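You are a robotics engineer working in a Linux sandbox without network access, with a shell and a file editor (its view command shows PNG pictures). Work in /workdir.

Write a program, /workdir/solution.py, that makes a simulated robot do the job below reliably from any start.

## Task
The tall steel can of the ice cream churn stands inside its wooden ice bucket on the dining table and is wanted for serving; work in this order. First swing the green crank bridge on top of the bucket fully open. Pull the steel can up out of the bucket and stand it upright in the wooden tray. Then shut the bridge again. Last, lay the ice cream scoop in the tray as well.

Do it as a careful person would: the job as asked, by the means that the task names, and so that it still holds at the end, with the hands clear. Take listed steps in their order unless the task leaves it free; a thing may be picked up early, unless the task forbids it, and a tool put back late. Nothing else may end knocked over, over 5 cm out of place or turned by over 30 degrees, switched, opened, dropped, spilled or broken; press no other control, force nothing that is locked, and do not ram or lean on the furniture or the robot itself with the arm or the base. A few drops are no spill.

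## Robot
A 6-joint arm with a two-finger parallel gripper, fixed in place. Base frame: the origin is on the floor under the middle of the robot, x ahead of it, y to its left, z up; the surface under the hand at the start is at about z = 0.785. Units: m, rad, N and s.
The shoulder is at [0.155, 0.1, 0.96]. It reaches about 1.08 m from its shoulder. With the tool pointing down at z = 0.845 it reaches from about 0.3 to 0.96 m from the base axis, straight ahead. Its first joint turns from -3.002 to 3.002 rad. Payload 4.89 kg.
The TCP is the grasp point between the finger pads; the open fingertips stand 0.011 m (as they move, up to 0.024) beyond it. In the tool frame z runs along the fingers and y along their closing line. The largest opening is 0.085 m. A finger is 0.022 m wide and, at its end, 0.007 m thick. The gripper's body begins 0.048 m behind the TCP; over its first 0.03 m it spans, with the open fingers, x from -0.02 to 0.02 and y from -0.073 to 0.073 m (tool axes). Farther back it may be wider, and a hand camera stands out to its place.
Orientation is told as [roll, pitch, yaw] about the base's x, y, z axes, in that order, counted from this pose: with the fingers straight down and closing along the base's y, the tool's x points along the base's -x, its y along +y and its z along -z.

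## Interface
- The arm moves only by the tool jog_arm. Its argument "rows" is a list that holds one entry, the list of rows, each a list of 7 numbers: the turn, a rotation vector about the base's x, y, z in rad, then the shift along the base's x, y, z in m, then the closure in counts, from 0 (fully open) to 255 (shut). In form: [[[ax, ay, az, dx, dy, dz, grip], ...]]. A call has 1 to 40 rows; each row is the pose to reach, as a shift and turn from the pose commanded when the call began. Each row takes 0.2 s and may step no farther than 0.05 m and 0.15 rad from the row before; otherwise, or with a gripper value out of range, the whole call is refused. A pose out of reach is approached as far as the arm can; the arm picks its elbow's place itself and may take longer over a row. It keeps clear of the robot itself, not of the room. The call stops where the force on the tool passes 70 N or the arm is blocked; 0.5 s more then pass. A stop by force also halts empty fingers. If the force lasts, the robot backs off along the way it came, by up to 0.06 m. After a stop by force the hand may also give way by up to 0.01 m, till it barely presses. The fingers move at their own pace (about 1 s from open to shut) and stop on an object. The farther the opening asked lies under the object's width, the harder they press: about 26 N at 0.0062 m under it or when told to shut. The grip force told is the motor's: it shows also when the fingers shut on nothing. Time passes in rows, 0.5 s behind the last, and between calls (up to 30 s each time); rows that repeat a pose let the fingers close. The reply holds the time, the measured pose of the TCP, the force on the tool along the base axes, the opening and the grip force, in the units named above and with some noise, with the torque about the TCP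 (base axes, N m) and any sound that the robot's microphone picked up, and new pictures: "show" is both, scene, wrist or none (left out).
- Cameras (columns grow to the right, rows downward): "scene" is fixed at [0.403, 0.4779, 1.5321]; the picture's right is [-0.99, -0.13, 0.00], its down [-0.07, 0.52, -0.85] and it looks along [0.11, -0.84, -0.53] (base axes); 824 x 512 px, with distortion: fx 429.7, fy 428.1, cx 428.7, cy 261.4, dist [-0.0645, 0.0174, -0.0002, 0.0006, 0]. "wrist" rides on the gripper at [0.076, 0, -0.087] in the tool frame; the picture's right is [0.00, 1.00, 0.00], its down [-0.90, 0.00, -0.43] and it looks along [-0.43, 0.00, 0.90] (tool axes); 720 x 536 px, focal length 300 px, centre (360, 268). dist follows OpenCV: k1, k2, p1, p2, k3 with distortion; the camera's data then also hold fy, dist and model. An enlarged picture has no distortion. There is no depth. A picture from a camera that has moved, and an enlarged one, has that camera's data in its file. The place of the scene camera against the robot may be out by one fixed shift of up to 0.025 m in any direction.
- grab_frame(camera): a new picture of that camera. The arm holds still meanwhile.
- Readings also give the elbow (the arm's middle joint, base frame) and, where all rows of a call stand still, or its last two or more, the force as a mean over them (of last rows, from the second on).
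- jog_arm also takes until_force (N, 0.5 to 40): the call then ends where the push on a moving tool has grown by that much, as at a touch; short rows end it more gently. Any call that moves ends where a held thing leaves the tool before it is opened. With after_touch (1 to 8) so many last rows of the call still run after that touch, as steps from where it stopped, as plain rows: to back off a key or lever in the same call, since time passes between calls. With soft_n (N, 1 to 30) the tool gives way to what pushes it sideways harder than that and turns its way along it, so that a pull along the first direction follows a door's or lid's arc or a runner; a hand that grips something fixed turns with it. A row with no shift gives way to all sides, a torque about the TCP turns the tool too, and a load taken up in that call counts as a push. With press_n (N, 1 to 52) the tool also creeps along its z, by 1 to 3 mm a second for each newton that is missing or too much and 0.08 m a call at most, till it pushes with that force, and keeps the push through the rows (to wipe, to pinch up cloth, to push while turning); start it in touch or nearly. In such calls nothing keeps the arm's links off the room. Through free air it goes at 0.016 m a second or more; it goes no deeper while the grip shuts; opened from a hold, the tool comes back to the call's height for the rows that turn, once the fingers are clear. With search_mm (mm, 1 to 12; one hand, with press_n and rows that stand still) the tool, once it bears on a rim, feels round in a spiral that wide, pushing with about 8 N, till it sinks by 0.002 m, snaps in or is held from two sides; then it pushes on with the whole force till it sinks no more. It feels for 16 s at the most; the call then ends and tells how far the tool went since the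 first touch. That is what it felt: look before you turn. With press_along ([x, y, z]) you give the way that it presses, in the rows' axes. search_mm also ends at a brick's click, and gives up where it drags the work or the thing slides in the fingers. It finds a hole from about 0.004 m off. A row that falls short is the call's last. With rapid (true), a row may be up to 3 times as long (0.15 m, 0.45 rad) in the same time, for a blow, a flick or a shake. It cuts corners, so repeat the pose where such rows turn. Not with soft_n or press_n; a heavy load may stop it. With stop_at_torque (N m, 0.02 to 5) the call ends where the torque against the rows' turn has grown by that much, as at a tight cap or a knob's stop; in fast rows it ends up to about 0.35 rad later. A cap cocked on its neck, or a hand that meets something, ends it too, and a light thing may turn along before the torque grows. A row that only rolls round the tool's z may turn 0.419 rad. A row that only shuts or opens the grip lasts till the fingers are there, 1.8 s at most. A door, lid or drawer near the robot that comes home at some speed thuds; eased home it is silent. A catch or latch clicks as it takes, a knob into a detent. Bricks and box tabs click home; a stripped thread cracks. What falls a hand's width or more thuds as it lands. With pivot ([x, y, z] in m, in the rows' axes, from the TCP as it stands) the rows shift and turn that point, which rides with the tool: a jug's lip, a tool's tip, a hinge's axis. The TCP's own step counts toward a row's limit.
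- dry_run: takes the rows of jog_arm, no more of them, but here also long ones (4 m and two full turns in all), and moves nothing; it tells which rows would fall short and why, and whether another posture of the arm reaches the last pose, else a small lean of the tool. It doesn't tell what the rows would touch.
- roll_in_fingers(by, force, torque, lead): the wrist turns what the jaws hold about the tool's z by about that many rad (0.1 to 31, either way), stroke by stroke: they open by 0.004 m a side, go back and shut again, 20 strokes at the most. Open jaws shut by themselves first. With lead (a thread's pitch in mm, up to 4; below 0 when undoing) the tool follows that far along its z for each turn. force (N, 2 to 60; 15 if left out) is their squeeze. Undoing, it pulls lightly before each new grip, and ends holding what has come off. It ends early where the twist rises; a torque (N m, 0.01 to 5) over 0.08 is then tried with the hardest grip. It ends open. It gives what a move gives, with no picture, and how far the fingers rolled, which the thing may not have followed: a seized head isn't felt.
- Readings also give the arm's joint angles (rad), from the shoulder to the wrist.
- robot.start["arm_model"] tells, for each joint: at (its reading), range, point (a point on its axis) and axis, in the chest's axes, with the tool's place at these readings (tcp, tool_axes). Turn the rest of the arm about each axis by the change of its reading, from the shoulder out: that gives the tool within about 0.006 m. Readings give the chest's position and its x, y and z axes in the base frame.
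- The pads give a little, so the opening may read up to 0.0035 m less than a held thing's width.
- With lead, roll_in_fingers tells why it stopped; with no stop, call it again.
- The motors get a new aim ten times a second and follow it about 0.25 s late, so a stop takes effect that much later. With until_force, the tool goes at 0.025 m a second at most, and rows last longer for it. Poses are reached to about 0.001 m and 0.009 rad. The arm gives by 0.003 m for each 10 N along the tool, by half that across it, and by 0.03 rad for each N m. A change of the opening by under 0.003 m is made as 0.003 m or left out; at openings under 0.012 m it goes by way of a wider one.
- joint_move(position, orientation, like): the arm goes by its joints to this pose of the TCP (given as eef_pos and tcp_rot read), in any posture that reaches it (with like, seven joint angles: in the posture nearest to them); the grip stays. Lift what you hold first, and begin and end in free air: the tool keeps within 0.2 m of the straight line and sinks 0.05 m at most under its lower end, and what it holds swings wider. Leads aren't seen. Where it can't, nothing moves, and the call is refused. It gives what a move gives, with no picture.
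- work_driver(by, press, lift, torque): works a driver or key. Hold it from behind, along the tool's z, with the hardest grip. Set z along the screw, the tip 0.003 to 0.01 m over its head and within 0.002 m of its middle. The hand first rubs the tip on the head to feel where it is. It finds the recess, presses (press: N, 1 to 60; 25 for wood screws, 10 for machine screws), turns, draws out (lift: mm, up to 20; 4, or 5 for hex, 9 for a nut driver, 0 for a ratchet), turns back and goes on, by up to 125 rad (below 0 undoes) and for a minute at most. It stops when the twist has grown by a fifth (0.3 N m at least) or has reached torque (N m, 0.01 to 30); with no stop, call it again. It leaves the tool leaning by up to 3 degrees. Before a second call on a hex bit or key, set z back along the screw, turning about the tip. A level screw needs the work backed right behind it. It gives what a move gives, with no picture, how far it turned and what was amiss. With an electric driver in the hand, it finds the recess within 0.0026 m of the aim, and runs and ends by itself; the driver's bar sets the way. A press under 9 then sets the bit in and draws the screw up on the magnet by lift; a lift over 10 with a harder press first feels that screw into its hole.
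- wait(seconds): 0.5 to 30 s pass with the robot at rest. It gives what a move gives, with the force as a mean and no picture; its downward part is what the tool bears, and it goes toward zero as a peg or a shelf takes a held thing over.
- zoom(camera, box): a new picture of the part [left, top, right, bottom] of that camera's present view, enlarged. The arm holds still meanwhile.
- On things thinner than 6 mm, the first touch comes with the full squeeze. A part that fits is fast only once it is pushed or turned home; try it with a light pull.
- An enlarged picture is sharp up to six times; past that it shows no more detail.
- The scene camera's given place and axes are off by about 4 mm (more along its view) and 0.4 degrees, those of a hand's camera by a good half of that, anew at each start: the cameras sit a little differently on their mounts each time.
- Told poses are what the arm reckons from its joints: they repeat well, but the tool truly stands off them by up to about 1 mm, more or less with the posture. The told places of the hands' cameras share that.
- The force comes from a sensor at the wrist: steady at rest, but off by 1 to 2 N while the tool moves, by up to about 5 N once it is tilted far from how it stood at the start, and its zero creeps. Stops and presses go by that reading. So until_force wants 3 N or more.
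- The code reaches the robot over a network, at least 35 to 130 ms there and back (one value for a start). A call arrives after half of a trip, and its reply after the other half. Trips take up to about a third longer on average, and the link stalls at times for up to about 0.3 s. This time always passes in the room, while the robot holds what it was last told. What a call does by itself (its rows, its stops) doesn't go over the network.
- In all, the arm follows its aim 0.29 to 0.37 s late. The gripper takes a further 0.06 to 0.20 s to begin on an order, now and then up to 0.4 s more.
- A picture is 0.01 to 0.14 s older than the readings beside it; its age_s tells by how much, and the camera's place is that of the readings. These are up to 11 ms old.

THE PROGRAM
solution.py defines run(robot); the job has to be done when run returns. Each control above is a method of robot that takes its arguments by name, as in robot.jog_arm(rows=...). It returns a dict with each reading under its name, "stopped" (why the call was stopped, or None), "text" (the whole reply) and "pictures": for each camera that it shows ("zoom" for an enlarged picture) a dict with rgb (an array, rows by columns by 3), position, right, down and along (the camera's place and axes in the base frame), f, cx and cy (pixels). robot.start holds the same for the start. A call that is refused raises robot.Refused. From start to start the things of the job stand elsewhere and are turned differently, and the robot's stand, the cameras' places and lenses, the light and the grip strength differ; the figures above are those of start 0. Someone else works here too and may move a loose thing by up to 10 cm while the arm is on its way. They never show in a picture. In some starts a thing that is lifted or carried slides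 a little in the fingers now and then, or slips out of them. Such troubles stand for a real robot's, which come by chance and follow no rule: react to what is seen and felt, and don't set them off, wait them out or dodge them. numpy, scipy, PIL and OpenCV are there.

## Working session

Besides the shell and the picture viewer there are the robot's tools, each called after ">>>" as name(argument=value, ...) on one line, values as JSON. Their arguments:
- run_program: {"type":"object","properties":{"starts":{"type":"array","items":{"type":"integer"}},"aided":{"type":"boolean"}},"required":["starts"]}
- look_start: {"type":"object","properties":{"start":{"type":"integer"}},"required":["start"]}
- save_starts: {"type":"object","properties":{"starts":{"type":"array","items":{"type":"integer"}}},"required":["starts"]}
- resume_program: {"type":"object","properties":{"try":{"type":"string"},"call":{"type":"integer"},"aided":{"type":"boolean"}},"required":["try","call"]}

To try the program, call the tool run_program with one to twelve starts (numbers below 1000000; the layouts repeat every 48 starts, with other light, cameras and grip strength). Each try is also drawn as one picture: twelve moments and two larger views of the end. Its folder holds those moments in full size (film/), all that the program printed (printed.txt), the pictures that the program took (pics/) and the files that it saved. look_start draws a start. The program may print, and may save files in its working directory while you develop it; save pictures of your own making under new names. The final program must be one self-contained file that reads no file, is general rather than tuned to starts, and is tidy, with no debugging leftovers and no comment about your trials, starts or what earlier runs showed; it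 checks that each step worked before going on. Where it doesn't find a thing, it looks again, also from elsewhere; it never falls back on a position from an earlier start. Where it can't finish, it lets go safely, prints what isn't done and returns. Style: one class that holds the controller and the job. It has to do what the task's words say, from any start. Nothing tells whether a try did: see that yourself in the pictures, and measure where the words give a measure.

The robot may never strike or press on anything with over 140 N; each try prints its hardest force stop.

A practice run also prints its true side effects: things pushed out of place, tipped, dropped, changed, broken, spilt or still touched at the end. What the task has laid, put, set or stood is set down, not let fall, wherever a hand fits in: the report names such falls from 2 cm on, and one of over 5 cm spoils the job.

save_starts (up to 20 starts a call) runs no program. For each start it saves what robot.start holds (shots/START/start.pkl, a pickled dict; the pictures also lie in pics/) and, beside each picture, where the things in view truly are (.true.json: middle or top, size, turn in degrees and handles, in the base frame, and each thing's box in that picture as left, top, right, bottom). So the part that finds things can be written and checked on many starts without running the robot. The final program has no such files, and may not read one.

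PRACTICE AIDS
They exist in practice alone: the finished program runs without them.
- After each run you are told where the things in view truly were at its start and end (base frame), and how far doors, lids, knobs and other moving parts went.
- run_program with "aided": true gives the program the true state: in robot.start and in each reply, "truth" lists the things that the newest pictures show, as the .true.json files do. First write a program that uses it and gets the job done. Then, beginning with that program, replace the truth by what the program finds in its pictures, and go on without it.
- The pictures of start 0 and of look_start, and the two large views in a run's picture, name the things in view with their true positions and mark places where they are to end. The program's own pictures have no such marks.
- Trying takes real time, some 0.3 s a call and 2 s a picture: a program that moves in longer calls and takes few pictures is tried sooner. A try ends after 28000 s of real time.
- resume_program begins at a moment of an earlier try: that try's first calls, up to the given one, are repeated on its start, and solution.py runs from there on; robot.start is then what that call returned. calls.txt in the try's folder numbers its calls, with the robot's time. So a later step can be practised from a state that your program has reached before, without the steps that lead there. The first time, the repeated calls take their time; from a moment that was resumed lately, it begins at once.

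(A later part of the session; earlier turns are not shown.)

>>> run_program(starts=[36,40,35,5], aided=true)

```text
start 36: the program ran to its end; ended at 88 s after 36 calls; force stops 0; side effects: none; picture: runs/014_start36/film.png
truly, at the start (base frame, m): churn bridge middle [0.43, -0.299, 0.998], turned to -0.0 degrees (shut 0.0, open 105.0); churn can middle [0.43, -0.3, 0.876], turned 180.0 degrees; wooden tray top [0.79, -0.5, 0.794], turned 180.0 degrees; ice cream scoop middle [0.588, -0.017, 0.798], turned 89.0 degrees
truly, at the end (base frame, m): churn bridge middle [0.434, -0.485, 1.128], turned to 104.9 degrees (shut 0.0, open 105.0); churn can middle [0.43, -0.303, 0.876], turned -179.0 degrees; wooden tray top [0.79, -0.5, 0.794], turned 180.0 degrees; ice cream scoop middle [0.588, -0.017, 0.798], turned 89.0 degrees
truly, parts that move: churn bridge turns from 0 (shut) to 105 (open) degrees: -0 at the start, -0 to 104.9 on the way, 104.9 at the end; churn crank turns from 0 (shut) to 360 (open) degrees: 0 at the start, 0 to 0 on the way, -0 at the end
   82 stop ['look_at', 'locate_bridge', 'open_bridge'] err [0.056 0.098 0.012] [0.0, -0.4, 1.3] 0.0851 time_s: 82.1
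eef_pos: [0.2974, -0.1882, 1.2978]
tcp_rot: [-0.002, 0.724, -2.061]
contact_force: [0.0, -0.4, 1.
   83 find bar ['locate_bridge', 'open_bridge'] NONE err 2.7 -3.5 -0.8 extra 0.002 vis 0.00 q 0.00
   85 stop ['look_at', 'locate_bridge', 'open_bridge'] err [-0.246  0.034 -0.065] [-0.1, -0.2, 1.2] 0.0851 time_s: 84.6
eef_pos: [0.2975, -0.1882, 1.2978]
tcp_rot: [-0.002, 0.724, -2.061]
contact_force: [-0.1, -0.2, 1
   86 find bar ['locate_bridge', 'open_bridge'] NONE err 2.7 -3.5 -0.8 extra 0.002 vis 0.00 q 0.00
   87 stop ['look_at', 'locate_bridge', 'open_bridge'] err [ 0.166  0.238 -0.104] [0.0, -0.2, 1.2] 0.0851 time_s: 87.0
eef_pos: [0.2975, -0.1882, 1.2978]
tcp_rot: [-0.002, 0.723, -2.061]
contact_force: [0.0, -0.2, 1.
   88 find bar ['locate_bridge', 'open_bridge'] NONE err 2.7 -3.5 -0.8 extra 0.002 vis 0.00 q 0.00
Stopped because the bridge was not found. Not done: open the bridge, stand the can in the tray, shut the bridge, lay the scoop in the tray.
time 87.9 mount [ 0.618 -2.632  6.756]

start 40: the program ran to its end; ended at 134 s after 48 calls; force stops 0; side effects: none; picture: runs/014_start40/film.png
truly, at the start (base frame, m): churn bridge middle [0.551, 0.34, 0.998], turned to -0.0 degrees (shut 0.0, open 105.0); churn can middle [0.552, 0.339, 0.876], turned -135.0 degrees; wooden tray top [0.948, 0.453, 0.794], turned -135.0 degrees; ice cream scoop middle [0.681, 0.585, 0.798], turned -76.0 degrees; churn crank middle [0.512, 0.379, 1.076], turned to 0.0 degrees (shut 0.0, open 360.0)
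truly, at the end (base frame, m): churn bridge middle [0.685, 0.212, 1.128], turned to 105.0 degrees (shut 0.0, open 105.0); churn can middle [0.555, 0.339, 0.876], turned -135.0 degrees; wooden tray top [0.948, 0.453, 0.794], turned -135.0 degrees; ice cream scoop middle [0.681, 0.585, 0.798], turned -76.0 degrees; churn dasher middle [0.555, 0.339, 0.867], turned to -0.0 degrees (shut 0.0, open 360.0); ice cream churn middle [0.558, 0.334, 0.885], turned -134.0 degrees; churn crank middle [0.75, 0.15, 1.161], turned to 0.0 degrees (shut 0.0, open 360.0); clay water jug middle [0.353, 0.594, 0.87], turned -45.0 degrees
truly, parts that move: churn bridge turns from 0 (shut) to 105 (open) degrees: -0 at the start, -0 to 105 on the way, 105 at the end; churn crank turns from 0 (shut) to 360 (open) degrees: 0 at the start, 0 to 0 on the way, 0 at the end; churn dasher turns from 0 (shut) to 360 (open) degrees: 0 at the start, 0 to 0 on the way, -0 at the end
  113 no route ['carry', 'serve_can'] [0.91  0.561 1.036 3.403 0.    0.698]
  113 no route ['carry', 'serve_can'] [0.91  0.561 1.036 3.403 0.    0.698]
  113 no route ['carry', 'serve_can'] [0.91  0.561 1.036 3.403 0.    0.698]
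  113 no route ['carry', 'serve_can'] [0.91  0.561 1.036 3.403 0.    0.698]
  113 no route ['carry', 'serve_can'] [0.91  0.561 1.036 3.403 0.    0.698]
  113 no route ['carry', 'serve_can'] [0.91  0.561 1.036 3.403 0.    0.698]
Stopped because there is no room to set the load down in the tray. Not done: stand the can in the tray, shut the bridge, lay the scoop in the tray.
  128 stop ['feel', 'let_go', 'run'] err [ 0.   -0.    0.02] [-1.3, 0.2, -2.6] 0.0072 stopped in row 17: the force on the tool changed by as much as was asked; the commanded pose now lies on the r
time 133.5 mount [ 2.776 -1.67  -3.298]

start 35: the program ran to its end; ended at 127 s after 47 calls; force stops 0; side effects: none; picture: runs/014_start35/film.png
truly, at the start (base frame, m): churn bridge middle [0.349, 0.43, 0.998], turned to -0.0 degrees (shut 0.0, open 105.0); churn can middle [0.35, 0.43, 0.876], turned -90.0 degrees; wooden tray top [0.55, 0.79, 0.794], turned -90.0 degrees; ice cream scoop middle [0.2, 0.966, 0.798], turned -164.0 degrees; churn crank middle [0.294, 0.43, 1.076], turned to 0.0 degrees (shut 0.0, open 360.0)
truly, at the end (base frame, m): churn bridge middle [0.532, 0.43, 1.128], turned to 105.0 degrees (shut 0.0, open 105.0); churn can middle [0.35, 0.431, 0.876], turned -90.0 degrees; wooden tray top [0.55, 0.79, 0.794], turned -90.0 degrees; ice cream scoop middle [0.2, 0.966, 0.798], turned -164.0 degrees
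truly, parts that move: churn bridge turns from 0 (shut) to 105 (open) degrees: -0 at the start, -0 to 105 on the way, 105 at the end; churn crank turns from 0 (shut) to 360 (open) degrees: 0 at the start, 0 to 0 on the way, 0 at the end; churn dasher turns from 0 (shut) to 360 (open) degrees: 0 at the start, 0 to 0 on the way, 0 at the end
 0.217 1.199 4.012 0.    1.24 ]
  114 no route ['look_at', 'locate_bridge'] [0.301 0.211 1.153 4.012 0.    1.39 ]
  114 no route ['look_at', 'locate_bridge'] [0.365 0.288 1.358 4.012 0.    0.64 ]
  114 no route ['look_at', 'locate_bridge'] [0.345 0.263 1.324 4.012 0.    0.79 ]
  114 no route ['look_at', 'locate_bridge'] [0.389 0.316 1.387 4.012 0.    0.49 ]
  114 no route ['look_at', 'locate_bridge'] [0.281 0.309 1.286 3.712 0.    0.94 ]
  119 find bar ['locate_bridge', 'open_bridge'] [0.346 0.435 3.112 1.828] err 4.0 -5.0 -1.7 extra -0.005 vis 0.72 q 0.90
  119 find bar ['locate_bridge', 'open_bridge'] [0.345 0.435 3.113 1.833] err 4.7 -4.9 -1.6 extra 0.000 vis 0.72 q 0.90
  119 no route ['swing_bridge', 'open_bridge'] [0.499 0.431 1.308 3.113 0.    0.175]
  119 no route ['look_at', 'locate_bridge'] [0.303 0.216 1.199 4.013 0.    1.24 ]
  119 no route ['look_at', 'locate_bridge'] [0.298 0.211 1.153 4.013 0.    1.39 ]
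  119 no route ['look_at', 'locate_bridge'] [0.363 0.288 1.358 4.013 0.    0.64 ]
  119 no route ['look_at', 'locate_bridge'] [0.342 0.263 1.324 4.013 0.    0.79 ]
  119 no route ['look_at', 'locate_bridge'] [0.386 0.316 1.387 4.013 0.    0.49 ]
  119 no route ['look_at', 'locate_bridge'] [0.278 0.309 1.286 3.713 0.    0.94 ]
  123 find bar ['locate_bridge', 'open_bridge'] [0.345 0.435 3.113 1.833] err 4.7 -4.9 -1.6 extra 0.000 vis 0.72 q 0.90
  123 find bar ['locate_bridge', 'open_bridge'] [0.345 0.435 3.113 1.833] err 4.7 -4.9 -1.6 extra 0.000 vis 0.72 q 0.90
  123 no route ['swing_bridge', 'open_bridge'] [0.499 0.431 1.308 3.113 0.    0.175]
  123 no route ['look_at', 'locate_bridge'] [0.303 0.216 1.199 4.013 0.    1.24 ]
  123 no route ['look_at', 'locate_bridge'] [0.298 0.211 1.153 4.013 0.    1.39 ]
  123 no route ['look_at', 'locate_bridge'] [0.363 0.288 1.358 4.013 0.    0.64 ]
  123 no route ['look_at', 'locate_bridge'] [0.342 0.263 1.324 4.013 0.    0.79 ]
  123 no route ['look_at', 'locate_bridge'] [0.386 0.316 1.387 4.013 0.    0.49 ]
  123 no route ['look_at', 'locate_bridge'] [0.279 0.309 1.286 3.713 0.    0.94 ]
  127 find bar ['locate_bridge', 'open_bridge'] [0.346 0.435 3.113 1.829] err 4.4 -5.0 -1.6 extra -0.003 vis 0.75 q 0.90
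  127 find bar ['locate_bridge', 'open_bridge'] [0.345 0.435 3.115 1.833] err 4.7 -4.7 -1.5 extra 0.000 vis 0.72 q 0.90
Stopped because the bridge did not open fully. Not done: open the bridge, stand the can in the tray, shut the bridge, lay the scoop in the tray.
time 126.8 mount [0.824 0.786 0.692]

start 5: the program ran to its end; ended at 92 s after 37 calls; force stops 0; side effects: none; picture: runs/014_start5/film.png
truly, at the start (base frame, m): churn bridge middle [0.48, -0.299, 0.998], turned to -0.0 degrees (shut 0.0, open 105.0); churn can middle [0.48, -0.3, 0.876], turned -180.0 degrees; wooden tray top [0.84, -0.5, 0.794], turned 180.0 degrees; ice cream scoop middle [0.889, -0.181, 0.798], turned 40.0 degrees; churn crank middle [0.48, -0.244, 1.076], turned to 0.0 degrees (shut 0.0, open 360.0)
truly, at the end (base frame, m): churn bridge middle [0.479, -0.482, 1.128], turned to 104.8 degrees (shut 0.0, open 105.0); churn can middle [0.48, -0.3, 0.876], turned 180.0 degrees; ice cream scoop middle [0.889, -0.181, 0.798], turned 40.0 degrees
truly, parts that move: churn bridge turns from 0 (shut) to 105 (open) degrees: -0 at the start, -0 to 105 on the way, 104.8 at the end; churn crank turns from 0 (shut) to 360 (open) degrees: 0 at the start, 0 to 0 on the way, 0 at the end; churn dasher turns from 0 (shut) to 360 (open) degrees: 0 at the start, 0 to 0 on the way, 0 at the end
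   72 no route ['look_at', 'locate_bridge'] [ 0.27  -0.274  1.244  2.471  0.     1.09 ]
   86 stop ['look_at', 'locate_bridge', 'open_bridge'] err [-0.027  0.192 -0.035] [-0.3, -1.4, -0.2] 0.0851 time_s: 85.9
eef_pos: [0.3048, -0.1305, 1.3235]
tcp_rot: [0.007, 0.771, -1.941]
contact_force: [-0.3, -1.4, -0
   87 find bar ['locate_bridge', 'open_bridge'] NONE err -1.4 0.1 0.0 extra 0.003 vis 0.00 q 0.00
   87 no route ['look_at', 'locate_bridge'] [ 0.589 -0.224  1.363  1.271  0.     0.79 ]
   89 stop ['look_at', 'locate_bridge', 'open_bridge'] err [ 0.035  0.234 -0.078] [-0.3, -1.5, -0.5] 0.0851 time_s: 88.8
eef_pos: [0.3048, -0.1305, 1.3235]
tcp_rot: [0.007, 0.771, -1.941]
contact_force: [-0.3, -1.5, -0
   90 find bar ['locate_bridge', 'open_bridge'] NONE err -1.4 0.1 0.0 extra 0.003 vis 0.00 q 0.00
   91 stop ['look_at', 'locate_bridge', 'open_bridge'] err [ 0.129  0.296 -0.078] [-0.2, -1.4, -0.4] 0.0851 time_s: 91.4
eef_pos: [0.3048, -0.1305, 1.3235]
tcp_rot: [0.007, 0.771, -1.941]
contact_force: [-0.2, -1.4, -0
   92 find bar ['locate_bridge', 'open_bridge'] NONE err -1.4 0.1 0.0 extra 0.003 vis 0.00 q 0.00
Stopped because the bridge was not found. Not done: open the bridge, stand the can in the tray, shut the bridge, lay the scoop in the tray.
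time 92.4 mount [-1.794  0.417  2.731]
```

```bash
cd /workdir && ls && cat core.py | sed -n 1,420p
```

```text
all.sh
core.py
core_v1.py
dev.py
ed.py
ev.py
exp_base.py
fake.py
fake2.py
feas.py
feas2.py
feas3.py
feas4.py
kin.py
logs.py
m1.png
m2.png
mont.py
o1.txt
o2.txt
pics
runs
shots
solution.py
st1.py
start0
t1.py
t10.py
t11.py
t12.py
t13.py
t14.py
t2.py
t3.py
t4.py
t5.py
t6.py
t7.py
t8.py
t9.py
tab.py
tail_aided.py
tail_log.py
vis.txt
"""Open the churn's bridge, stand its can in the tray, shut the bridge, and lay the scoop in the tray.

A pose is [x, y, z, yaw, roll, pitch] of the TCP. With no roll and pitch the fingers point down and close
across the yaw's direction, with the camera behind them. A place is [x, y, heading] of a thing on the table.
The churn heads from its hinge to the bridge's free end, the scoop from its tail to its bowl.
"""
import itertools

import cv2
import numpy as np
from scipy.ndimage import map_coordinates
from scipy.spatial import cKDTree
from scipy.spatial.transform import Rotation

TABLE = 0.785
CLUTTER_TOP = TABLE + 0.18
FLOOR = 0.009

UPPER_ARM, FOREARM, SIDE_OFFSET, WRIST_OFFSET, HAND_LENGTH = 0.425, 0.392, 0.134, 0.1, 0.242
CAMERA = np.array([0.076, 0.0, -0.087])
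FOREARM_BALLS, CAMERA_BALL = slice(11, 26), 45
FULL_OPENING, WRIST_FOLD = 0.085, 2.6
BASELINE, CELL = 0.06, 0.015

BUCKET_RADIUS, BUCKET_TOP = 0.12, TABLE + 0.2
HINGE_OFFSET, HINGE_Z = 0.14, TABLE + 0.208
BAR_LENGTH, BAR_WIDTH = 0.285, 0.04
BRIDGE_BOXES = np.array([
    [[-0.01, -0.02, -0.007], [0.286, 0.02, 0.007]],
    [[0.11, -0.03, -0.012], [0.17, 0.03, 0.03]],
    [[0.125, -0.014, 0.0], [0.235, 0.014, 0.062]],
    [[0.205, -0.015, 0.0], [0.235, 0.015, 0.145]]])
OPEN, REGRIP = np.radians(105), np.radians(70)
CAN_RADIUS, CAN_HEIGHT, DASHER_HEIGHT = 0.049, 0.165, 0.19
TRAY_HALF, TRAY_TOP = np.array([0.165, 0.12]), TABLE + 0.04
SCOOP_HALF, HANDLE_RADIUS, BOWL_RADIUS, SCOOP_GRIP = 0.095, 0.013, 0.024, -0.028

BAR_OPENING, CAN_OPENING, SCOOP_OPENING = 0.062, 0.02, 0.046
CAN_RISES = (0.0, -0.005, 0.005)
YAWS = np.radians(np.arange(0, 360, 15))
UP = np.array([0, 0, 1.0, 0, 0, 0])
TRIES = 6


class ChurnJob:
    """Drives the arm through the job, by the wrist camera and the force sensor."""

    def __init__(self, robot):
        self.robot = robot
        self.reading = robot.start
        model = robot.start["arm_model"]
        self.shoulder = np.add(robot.start["chest position"], model["point"][0])
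        self.limits = np.delete(model["range"], 2, axis=0)
        self.limits[4, 1] = WRIST_FOLD
        self.shapes = self.known_shapes()
        self.random = np.random.default_rng(0)
        self.mount_error = np.zeros(3)
        self.cloud = np.zeros((0, 3))
        self.obstacles = cKDTree(self.cloud)
        self.pose = self.measured_pose()
        self.opening = FULL_OPENING
        self.churn = self.tray = self.scoop = self.can = None
        self.angle = 0.0
        self.load = np.zeros((0, 4))
        self.taken_at = None

    # ------------------------------------------------------------------ geometry

    @staticmethod
    def axes(poses):
        """The tool's axes, as columns, for one pose or many."""
        return Rotation.from_euler("ZXY", poses[..., 3:]).as_matrix() * [-1, 1, -1]

    @staticmethod
    def grid(*values):
        """Every combination of the values, one to a row."""
        return np.stack(np.meshgrid(*map(np.atleast_1d, values), indexing="ij"), -1).reshape(-1, len(values))

    @staticmethod
    def to_base(place, points):
        """Points given along, left of and above a place, in the base frame."""
        (x, y, heading), (a, b, z) = np.moveaxis(place[..., :3], -1, 0), np.moveaxis(points, -1, 0)
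        cos, sin = np.cos(heading), np.sin(heading)
        return np.stack(np.broadcast_arrays(x + cos * a - sin * b, y + sin * a + cos * b, z), -1)

    @staticmethod
    def to_place(place, points):
        """How far points lie along and left of a place."""
        cos, sin = np.cos(place[2]), np.sin(place[2])
        return (points[..., :2] - place[:2]) @ np.array([[cos, -sin], [sin, cos]])

    @staticmethod
    def swung(points, angle):
        """Points given along, across and over the bar from its hinge, in the churn's frame."""
        along, across, over = np.moveaxis(points, -1, 0)
        cos, sin = np.cos(angle), np.sin(angle)
        return np.stack(np.broadcast_arrays(
            along * cos - over * sin - HINGE_OFFSET, across, along * sin + over * cos + HINGE_Z), -1)

    def inside_tray(self, points):
        """How far points lie inside the tray's walls."""
        return (TRAY_HALF - np.abs(self.to_place(self.tray, points))).min(-1)

    @staticmethod
    def beside(outside, above):
        """The distance to an upright solid, for points so far outside its wall and above its top."""
        return np.hypot(np.maximum(outside, 0), np.maximum(above, 0))

    def from_can(self, points, can):
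        radial = np.linalg.norm(points[..., :2] - can[..., :2], axis=-1)
        return self.beside(radial - CAN_RADIUS, points[..., 2] - TABLE - FLOOR - DASHER_HEIGHT)

    def ground(self, points):
        """The height of what a thing at each point stands on."""
        in_bucket = np.linalg.norm(self.to_place(self.churn, points), axis=-1) < BUCKET_RADIUS
        return TABLE + FLOOR * (in_bucket | (self.tray is not None and self.inside_tray(points) > 0))

    @staticmethod
    def agrees(seen, expected, tolerance):
        return seen is not None and np.hypot(*(seen[:2] - expected[:2])) < tolerance

    def bearing(self, point):
        return np.arctan2(point[1] - self.shoulder[1], point[0] - self.shoulder[0])

    # ------------------------------------------------------------------ arm model and clearance

    def posture(self, poses):
        """Joint angles, spare reach and the links, as (start, end, radius, balls), with the elbow up."""
        x, y, z = np.moveaxis(self.axes(poses), -1, 0)
        wrist = poses[:, :3] - HAND_LENGTH * z - self.shoulder
        offset = np.clip(SIDE_OFFSET / np.hypot(wrist[:, 0], wrist[:, 1]), -1, 1)
        turn = np.arctan2(wrist[:, 1], wrist[:, 0]) - np.arcsin(offset)
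        out = np.stack([np.cos(turn), np.sin(turn), 0 * turn], -1)
        side = np.cross(UP[:3], out)
        link = np.cross(z, side)
        link /= np.linalg.norm(link, axis=1, keepdims=True)
        knee = wrist - WRIST_OFFSET * link
        far, high = (knee * out).sum(1), knee[:, 2]
        span = np.hypot(far, high)
        bend = np.arccos(np.clip((span ** 2 - UPPER_ARM ** 2 - FOREARM ** 2) / (2 * UPPER_ARM * FOREARM), -1, 1))
        lift = np.arctan2(far, high) - np.arctan2(FOREARM * np.sin(bend), UPPER_ARM + FOREARM * np.cos(bend))
        joints = np.stack([turn, lift, bend, lift + bend + np.arctan2(link[:, 2], (link * out).sum(1)),
                           np.arccos((z * side).sum(1)), np.arctan2((y * link).sum(1), -(x * link).sum(1))], -1)
        elbow = UPPER_ARM * (np.sin(lift)[:, None] * out + np.cos(lift)[:, None] * UP[:3])
        links = [(0.138 * side, elbow + 0.138 * side, 0.051, 8),
                 (elbow + 0.02 * side, elbow + 0.147 * side, 0.056, 3),
                 (elbow + 0.007 * side, knee - 0.127 * side, 0.04, 11),
                 (knee - 0.145 * side, knee, 0.041, 4),
                 (knee - 0.015 * link, wrist, 0.041, 4),
                 (wrist - 0.02 * z, wrist + 0.145 * z, 0.042, 5)]
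        return joints, UPPER_ARM + FOREARM - span, links

    @staticmethod
    def hand(opening):
        """Balls [x, y, z, radius] in the tool frame that cover the fingers and the camera."""
        half = opening / 2
        finger = [[half + 0.002, 0.012, 0.012], [half + 0.005, -0.008, 0.014], [half + 0.013, -0.018 - 0.6 * half, 0.019],
                  [half / 2 + 0.031, -0.056, 0.018], [0.052, -0.081, 0.018]]
        return np.array([[0, sign * y, z, radius] for sign in (1, -1) for y, z, radius in finger]
                        + [[0.08, 0, -0.098, 0.03], [0.045, 0, -0.1, 0.03]])

    def body(self, poses, balls):
        """Centres and radii of balls that cover the arm and what is at the tool, the joint angles and the spare reach."""
        joints, spare, links = self.posture(poses)
        points = np.concatenate(
            [self.shoulder + np.linspace(start, end, count, axis=1) for start, end, _, count in links]
            + [poses[:, None, :3] + balls[:, :3] @ self.axes(poses).transpose(0, 2, 1)], axis=1)
        radii = np.concatenate([np.full(count, radius) for _, _, radius, count in links] + [balls[:, 3]])
        return points, radii, joints, spare

    def gaps(self, poses, balls, angle, can):
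        """The clearance of each part of the arm and of the balls at the tool, and the room left to the joints."""
        points, radii, joints, spare = self.body(poses, balls)
        height = points[..., 2]
        solid = [self.obstacles.query(points, distance_upper_bound=0.11)[0]]
        if self.churn is not None:
            radial = np.linalg.norm(self.to_place(self.churn, points), axis=-1)
            solid.append(self.beside(np.abs(radial - BUCKET_RADIUS), height - BUCKET_TOP) - 0.005)
            along, across = np.moveaxis(self.to_place(self.churn, points) + [HINGE_OFFSET, 0], -1, 0)
            cos, sin, over = np.cos(angle), np.sin(angle), height - HINGE_Z
            on_bar = np.stack([along * cos + over * sin, across, over * cos - along * sin], -1)
            solid += [np.linalg.norm(on_bar - np.clip(on_bar, *box), axis=-1) for box in BRIDGE_BOXES]
        if self.tray is not None:
            solid.append(self.beside(np.abs(self.inside_tray(points) + 0.005), height - TRAY_TOP) - 0.005)
        if can is not None:
            solid.append(self.from_can(points, can))
        camera = np.linalg.norm(points[:, FOREARM_BALLS] - points[:, CAMERA_BALL, None], axis=-1).min(1) - 0.065
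        flying = 0.022 + 0.07 * ((height - radii)[:, -len(balls):].min(1) - CLUTTER_TOP)
        stops = 0.25 * np.minimum(joints - self.limits[:, 0], self.limits[:, 1] - joints)
        return np.c_[np.min(solid, 0) - radii, camera, flying, stops, 2 * spare - 0.002,
                     np.hypot(*(poses[:, :2] - self.shoulder[:2]).T) - 0.24]

    def risk(self, poses, balls, angle, can):
        """A cost for each pose that is small in free air and passes 1 at a touch or at the arm's limits."""
        return self.dread(self.gaps(poses.reshape(-1, 6), balls, angle, can)).reshape(poses.shape[:-1])

    @staticmethod
    def dread(gaps):
        depths = -gaps / 0.008
        return (np.exp(depths.clip(max=3)) * (depths.clip(min=3) - 2)).sum(-1)

    def unwound(self, pose):
        """The same pose, with its yaw counted within the travel of the last joint."""
        joints = self.posture(pose[None])[0][0]
        turns = np.round((joints[0] - joints[5] - pose[3]) / (2 * np.pi))
        return pose + [0, 0, 0, 2 * np.pi * turns, 0, 0]

    # ------------------------------------------------------------------ motion

    def measured_pose(self):
        turn = Rotation.from_euler("xyz", self.reading["tcp_rot"])
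        return self.unwound(np.r_[self.reading["eef_pos"], turn.as_euler("ZXY")])

    def move(self, poses, opening=None, step=0.03, settle=2, **options):
        """Go in straight lines through the poses; tell whether the tool got there."""
        self.opening = self.opening if opening is None else opening
        grip = round(255 * (1 - self.opening / FULL_OPENING))
        path = [self.pose]
        for pose in map(self.unwound, np.atleast_2d(poses)):
            change = pose - path[-1]
            count = int(max(np.linalg.norm(change[:3]), np.abs(change[3:]).sum() / 4) / step) + 1
            path += list(np.linspace(path[-1], pose, count + 1)[1:])
        path += path[-1:] * settle
        for first in range(1, len(path), 25):
            part = np.array(path[first:first + 25])
            turns = Rotation.from_matrix(self.axes(part) @ self.axes(self.pose).T).as_rotvec()
            rows = [[*turn, *shift, grip] for turn, shift in
                    zip(turns.tolist(), (part[:, :3] - self.pose[:3]).tolist())]
            self.reading = self.robot.jog_arm(rows=[rows], **options)
            self.pose = part[-1]
            if self.reading["stopped"] or np.linalg.norm(self.reading["eef_pos"] - self.pose[:3]) > 0.006:
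                self.pose = self.measured_pose()
                return False
        return True

    def feel(self, poses, force=5):
        """Creep through the poses and stop at a touch; tell whether the way was free."""
        return self.move(poses, step=0.004, settle=0, until_force=force)

    def set_fingers(self, opening, shift=0):
        self.move(self.pose + shift, opening, settle=4)

    def holds(self, narrowest, widest):
        return narrowest < self.reading["gripper_width"] < widest and self.reading["grasp_force"] > 5

    def route(self, goal, opening):
        """A way to the pose by two via points that keeps the arm and its load clear, or None."""
        balls = np.r_[self.hand(max(self.opening, opening)), self.load]
        best = np.linspace(self.pose, self.unwound(goal), 4)
        for spread in (0.2, 0.16, 0.12, 0.1, 0.08, 0.06, 0.04, 0.03, 0.02):
            routes = np.repeat(best[None], 40, axis=0)
            routes[1:, 1:3] += self.random.normal(0, spread, (39, 2, 6)) * [1, 1, 1, 3, 0, not len(self.load)]
            lengths = np.linalg.norm(np.diff(routes, axis=1) * [1, 1, 1, 0.1, 0.2, 0.2], axis=-1)
            samples = np.linspace(routes[:, :-1], routes[:, 1:], 14, axis=2)
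            risks = self.risk(samples, balls, self.angle, self.can)
            chosen = np.argmin((lengths * (risks.mean(-1) + 0.04)).sum(1) + 0.02 * risks.max((1, 2)))
            best = routes[chosen]
        gaps = self.gaps(samples[chosen].reshape(-1, 6), balls, self.angle, self.can).min(1)
        return np.repeat(best[1:], 2, axis=0) if gaps.min() > min(gaps[0], 0) - 0.003 else None

    def travel(self, goals, opening, step=0.03):
        """Go to the first of these poses that has a clear way; tell whether the tool got there."""
        for goal in np.atleast_2d(goals):
            route = self.route(goal, opening)
            if route is not None:
                return self.move(route, opening, step)
        return False

    def picture(self):
        self.move(self.pose, settle=0, show="wrist")
        return self.develop(self.reading["pictures"]["wrist"])

    def look_from(self, poses, costs=0):
        """Take two pictures side by side from the handiest of these poses; only one, if the way there is not clear."""
        opening = self.opening if len(self.load) else FULL_OPENING
        aside = np.pad(self.axes(poses)[..., 1], ((0, 0), (0, 3))) * BASELINE / 2
        costs = costs + 0.03 * np.abs([self.unwound(pose)[3] - self.pose[3] for pose in poses])
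        costs += self.risk(poses + [[[-1]], [[1]]] * aside, np.r_[self.hand(opening), self.load], self.angle, self.can).sum(0)
        arrived = self.travel((poses - aside)[np.argsort(costs)[:6]], opening)
        pictures = [self.picture()]
        if arrived and self.move(self.pose + np.r_[self.axes(self.pose)[:, 1] * BASELINE, 0, 0, 0]):
            pictures.append(self.picture())
        return pictures

    def look_at(self, target, distance, pitch, yaws=YAWS):
        """Look at a point with about this pitch, so that it shows clear of the fingers."""
        poses = self.grid(0.0, 0.0, 0.0, yaws, 0.0, pitch + np.r_[-0.3:0.6:7j])
        poses[:, :3] = target - self.axes(poses) @ (CAMERA + distance * np.array([-0.11, 0, 0.994]))
        return self.look_from(poses, 2 * (poses[:, 5] - pitch) ** 2)

    def look_over(self, bearing, pitch=-0.15):
        """Look in this direction from high above: outward, or with more pitch toward the robot's foot."""
        above = self.to_base(np.r_[self.shoulder[:2], bearing], [0.45 - 0.22 * pitch, 0, TABLE + 0.59 + 0.06 * pitch])
        pictures = self.look_from(np.r_[above, bearing, 0, pitch][None])
        self.measure_depth(pictures)
        return pictures

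    # ------------------------------------------------------------------ seeing

    @staticmethod
    def known_shapes():
        """For each thing: its outline as rows of [point, outward normal], its thickness, and how to search for it."""
        def sides(alongs, halves, height=0.0):
            return [[along, side * half, height, 0, side, 0] for side in (1, -1) for along, half in np.broadcast(alongs, halves)]

        def ends(alongs, acrosses, height=0.0):
            return [[along, across, height, side, 0, 0] for side, along in zip((1, -1), alongs) for across in acrosses]

        def arc(middle, radius, height, turns):
            normals = np.c_[np.cos(turns), np.sin(turns), 0 * turns]
            return np.c_[radius * normals + [middle, 0, height], normals]

        bar = np.r_[sides(np.r_[0.01:0.1:7j, 0.18:0.275:7j], BAR_WIDTH / 2), ends((0.286, -0.004), np.r_[-0.015:0.015:6j])]
        length, width = TRAY_HALF + 0.01
        tray = np.r_[sides(np.r_[-0.95:0.95:14j] * length, width), ends((length, -length), np.r_[-0.9:0.9:10j] * width)]
        along = np.r_[-0.08:0.04:13j]
        scoop = np.r_[sides(along, np.interp(along, [-0.08, -0.04, 0.02], [0.011, 0.013, 0.0075]), HANDLE_RADIUS),
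                      arc(0.011 - SCOOP_HALF, 0.01, HANDLE_RADIUS, np.r_[2.2:4.1:5j]),
                      arc(SCOOP_HALF - BOWL_RADIUS, BOWL_RADIUS, 2 * HANDLE_RADIUS, np.r_[-2.4:2.4:15j])]
        rim = arc(0, CAN_RADIUS - 0.0012, CAN_HEIGHT, np.r_[0:6.2:60j]) * [1, 1, 1, -1, -1, 1]
        pads = np.r_[np.array(sides(np.r_[-0.008:0.008:6j], FULL_OPENING / 2, 0.011)) * [1, 1, 1, 1, -1, 1],
                     ends([0.011], np.r_[0.044:0.048:4j, -0.044:-0.048:4j], 0.011)]
        return {"bar": dict(edges=bar, depth=0.012, steps=(0.015, 0.08, 0.08), least=0.3),
                "tray": dict(edges=tray + [0, 0, 0.02, 0, 0, 0], depth=0.04, steps=(0.02, 0.14, 0), least=0.5),
                "scoop": dict(edges=scoop, depth=0, steps=(0.006, 0.1, 0), least=0.4),
                "can": dict(edges=rim, depth=0, steps=(0.0025, 0, 0.005), least=0.6),
                "fingertips": dict(edges=pads, depth=0, steps=(0.0015, 0, 0.002), least=0.4)}

    def develop(self, picture):
        """Add the camera's matrix and, for each thing, a colour layer that is blank behind the robot and its load."""
        pose = self.measured_pose()
        position = picture["position"] + self.axes(pose) @ self.mount_error
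        lens = np.array([[picture["f"], 0, picture["cx"] - 0.5], [0, picture["f"], picture["cy"] - 0.5], [0, 0, 1]])
        matrix = lens @ np.array([picture["right"], picture["down"], picture["along"]])
        rows, columns = picture["rgb"].shape[:2]
        rays = self.grid(np.r_[1.5:columns:4], np.r_[1.5:rows:4], 1) @ np.linalg.inv(matrix).T
        centres, radii = self.body(pose[None], np.r_[self.hand(self.reading["gripper_width"])[:-2], self.load])[:2]
        centres = centres[0] - position
        grazing = (centres ** 2).sum(1) - (1.15 * radii) ** 2
        hidden = rays @ centres[grazing > 0].T > np.outer(np.linalg.norm(rays, axis=1), np.sqrt(grazing[grazing > 0]))
        blank = np.where(hidden.any(1), np.nan, 0).reshape(len(np.r_[1.5:columns:4]), -1).T
        blank = cv2.resize(blank.astype(np.float32), (columns, rows), interpolation=cv2.INTER_NEAREST)
        red, green, blue = np.moveaxis(cv2.GaussianBlur(picture["rgb"].astype(np.float32), (0, 0), 0.7), -1, 0) + 8
        steel = np.log(blue / red) / 0.5
        return dict(picture, position=position, pose=pose, lens=lens, matrix=matrix, blank=blank,
                    fingertips=steel.clip(max=0), scoop=steel + blank, can=np.log(green + blue) / 0.9 + blank,
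                    bar=np.clip(np.log(green / np.maximum(red, blue)) / 0.2, 0, 1) + blank,
                    tray=np.log(np.maximum(green - blue, 0) + 10) / 0.6 + blank)

    @staticmethod
    def sample(picture, layer, points):
        """A layer's values where the points appear; not a number where they are out of sight."""
        seen = (points - picture["position"]) @ picture["matrix"].T
        pixels = seen[..., 1::-1] / np.maximum(seen[..., 2:], 1e-6)
        return map_coordinates(picture[layer], np.moveaxis(pixels, -1, 0), order=1, cval=np.nan)

    def placed(self, thing, places, points):
        """A thing's points for each of its places. These end with the bar's angle, or with a rise off the ground."""
        if thing == "bar":
            return self.to_base(places[:, None], self.swung(points, places[:, 3:]))
        ground = {"fingertips": 0.0, "tray": TABLE}[thing] if thing in ("fingertips", "tray") else self.ground(places)
        return self.to_base(places[:, None], points) + (ground + places[:, 3])[:, None, None] * UP[:3]

    def match(self, pictures, thing, places, reach):
        """How clearly, from -1 to 1, each point of the thing's outline shows as an edge, for each place."""
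        edges, depth = self.shapes[thing]["edges"], self.shapes[thing]["depth"]
        points = self.placed(thing, places, edges[:, :3])
        ups, tangents = (self.placed(thing, places, edges[:, :3] + offset) - points
                         for offset in (UP[:3], np.cross(UP[:3], edges[:, 3:])))
        drops = []
        for picture in pictures:
            view = picture["position"] - points
            outward = np.cross(tangents, view) * np.sign((view * ups).sum(-1, keepdims=True))
            outward /= np.linalg.norm(outward, axis=-1, keepdims=True).clip(1e-9)
            outward *= np.maximum(reach, 2.2 * np.linalg.norm(view, axis=-1, keepdims=True) / picture["f"])
            rim = points + depth / 2 * ups * np.sign((outward * ups).sum(-1, keepdims=True))
            drops.append(self.sample(picture, thing, rim - outward) - self.sample(picture, thing, rim + outward))
        return np.tanh(1.5 * np.concatenate(drops, axis=1))

    def likely(self, pictures, thing, spots, count):
        """The spots, so many at most, where the thing's layer stands out most from its surroundings."""
        edges = self.shapes[thing]["edges"]
        around = 1.6 * edges[:, 1].max() * np.array([[0, 0, 0], [1, 0, 0], [0, 1, 0], [-1, 0, 0], [0, -1, 0]])
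        points = self.placed(thing, spots, around + [HINGE_OFFSET * (thing == "bar"), 0, edges[0, 2]])
        values = np.array([self.sample(picture, thing, points) for picture in pictures])
        return spots[np.argsort(-np.nansum(values[..., :1] - values[..., 1:], axis=(0, 2)))[:count]]

    def find(self, pictures, thing, near, span, turn=0.0, extras=(0.0,)):
        """Search round a place for a thing, coarsely and then finely; give its place, or None if it is not seen."""
        shape, near = self.shapes[thing], np.r_[near[:3], extras[0]]
        steps = np.array(shape["steps"])[[0, 0, 1, 2]] * [1, 1, turn > 0, len(extras) > 1]
        shifts, turns = (step * np.r_[-(extent // step):extent // step + 1] if step else 0
                         for extent, step in ((span, steps[0]), (turn, steps[2])))
        spots, attitudes = self.grid(near[0] + shifts, near[1] + shifts, 0, 0), self.grid(0, 0, near[2] + turns, extras)
        if turn > 1:
            spots = self.likely(pictures, thing, spots, 24000 // len(attitudes))
        places = (spots[:, None] + attitudes).reshape(-1, 4)
        for shrink in 0.75 ** np.arange(12):
            scores = np.concatenate([np.nansum(self.match(pictures, thing, part, steps[0] * shrink) - 0.25, axis=1)
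                                     for part in np.array_split(places, len(places) // 2000 + 1)])
            scores -= np.tanh(np.abs(places - near) / steps.clip(1e-9)) @ [0.5, 0.5, 2 * (turn < 1), 2 * (thing == "bar")]
            best = places[np.argsort(-scores)[:24]]
            places = np.r_[best, np.repeat(best, 12, axis=0) + self.random.normal(size=(12 * len(best), 4)) * steps * shrink / 2]
        drops = self.match(pictures, thing, best[:1], steps[0] / 3)
        seen = drops[np.isfinite(drops)]
        self.quality = (len(seen) / len(shape["edges"]), seen.mean() if len(seen) else 0, best[0])
        return best[0] if len(seen) > 0.25 * len(shape["edges"]) and seen.mean() > shape["least"] else None

    def calibrate(self, pictures):
        """Learn how the camera sits on its mount from where the open fingertips show."""
        in_hand = [dict(picture, position=(picture["position"] - picture["pose"][:3]) @ self.axes(picture["pose"]),
                        matrix=picture["matrix"] @ self.axes(picture["pose"])) for picture in pictures]
        found = self.find(in_hand, "fingertips", np.zeros(3), 0.011, extras=np.r_[0, -0.012:0.012:13j])
        if found is not None:
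            self.mount_error = -found[[0, 1, 3]]

    def measure_depth(self, pictures):
        """Note what stands up from the table in two pictures taken side by side, and blank it in the scoop's layer."""
        if len(pictures) < 2:
            return
```

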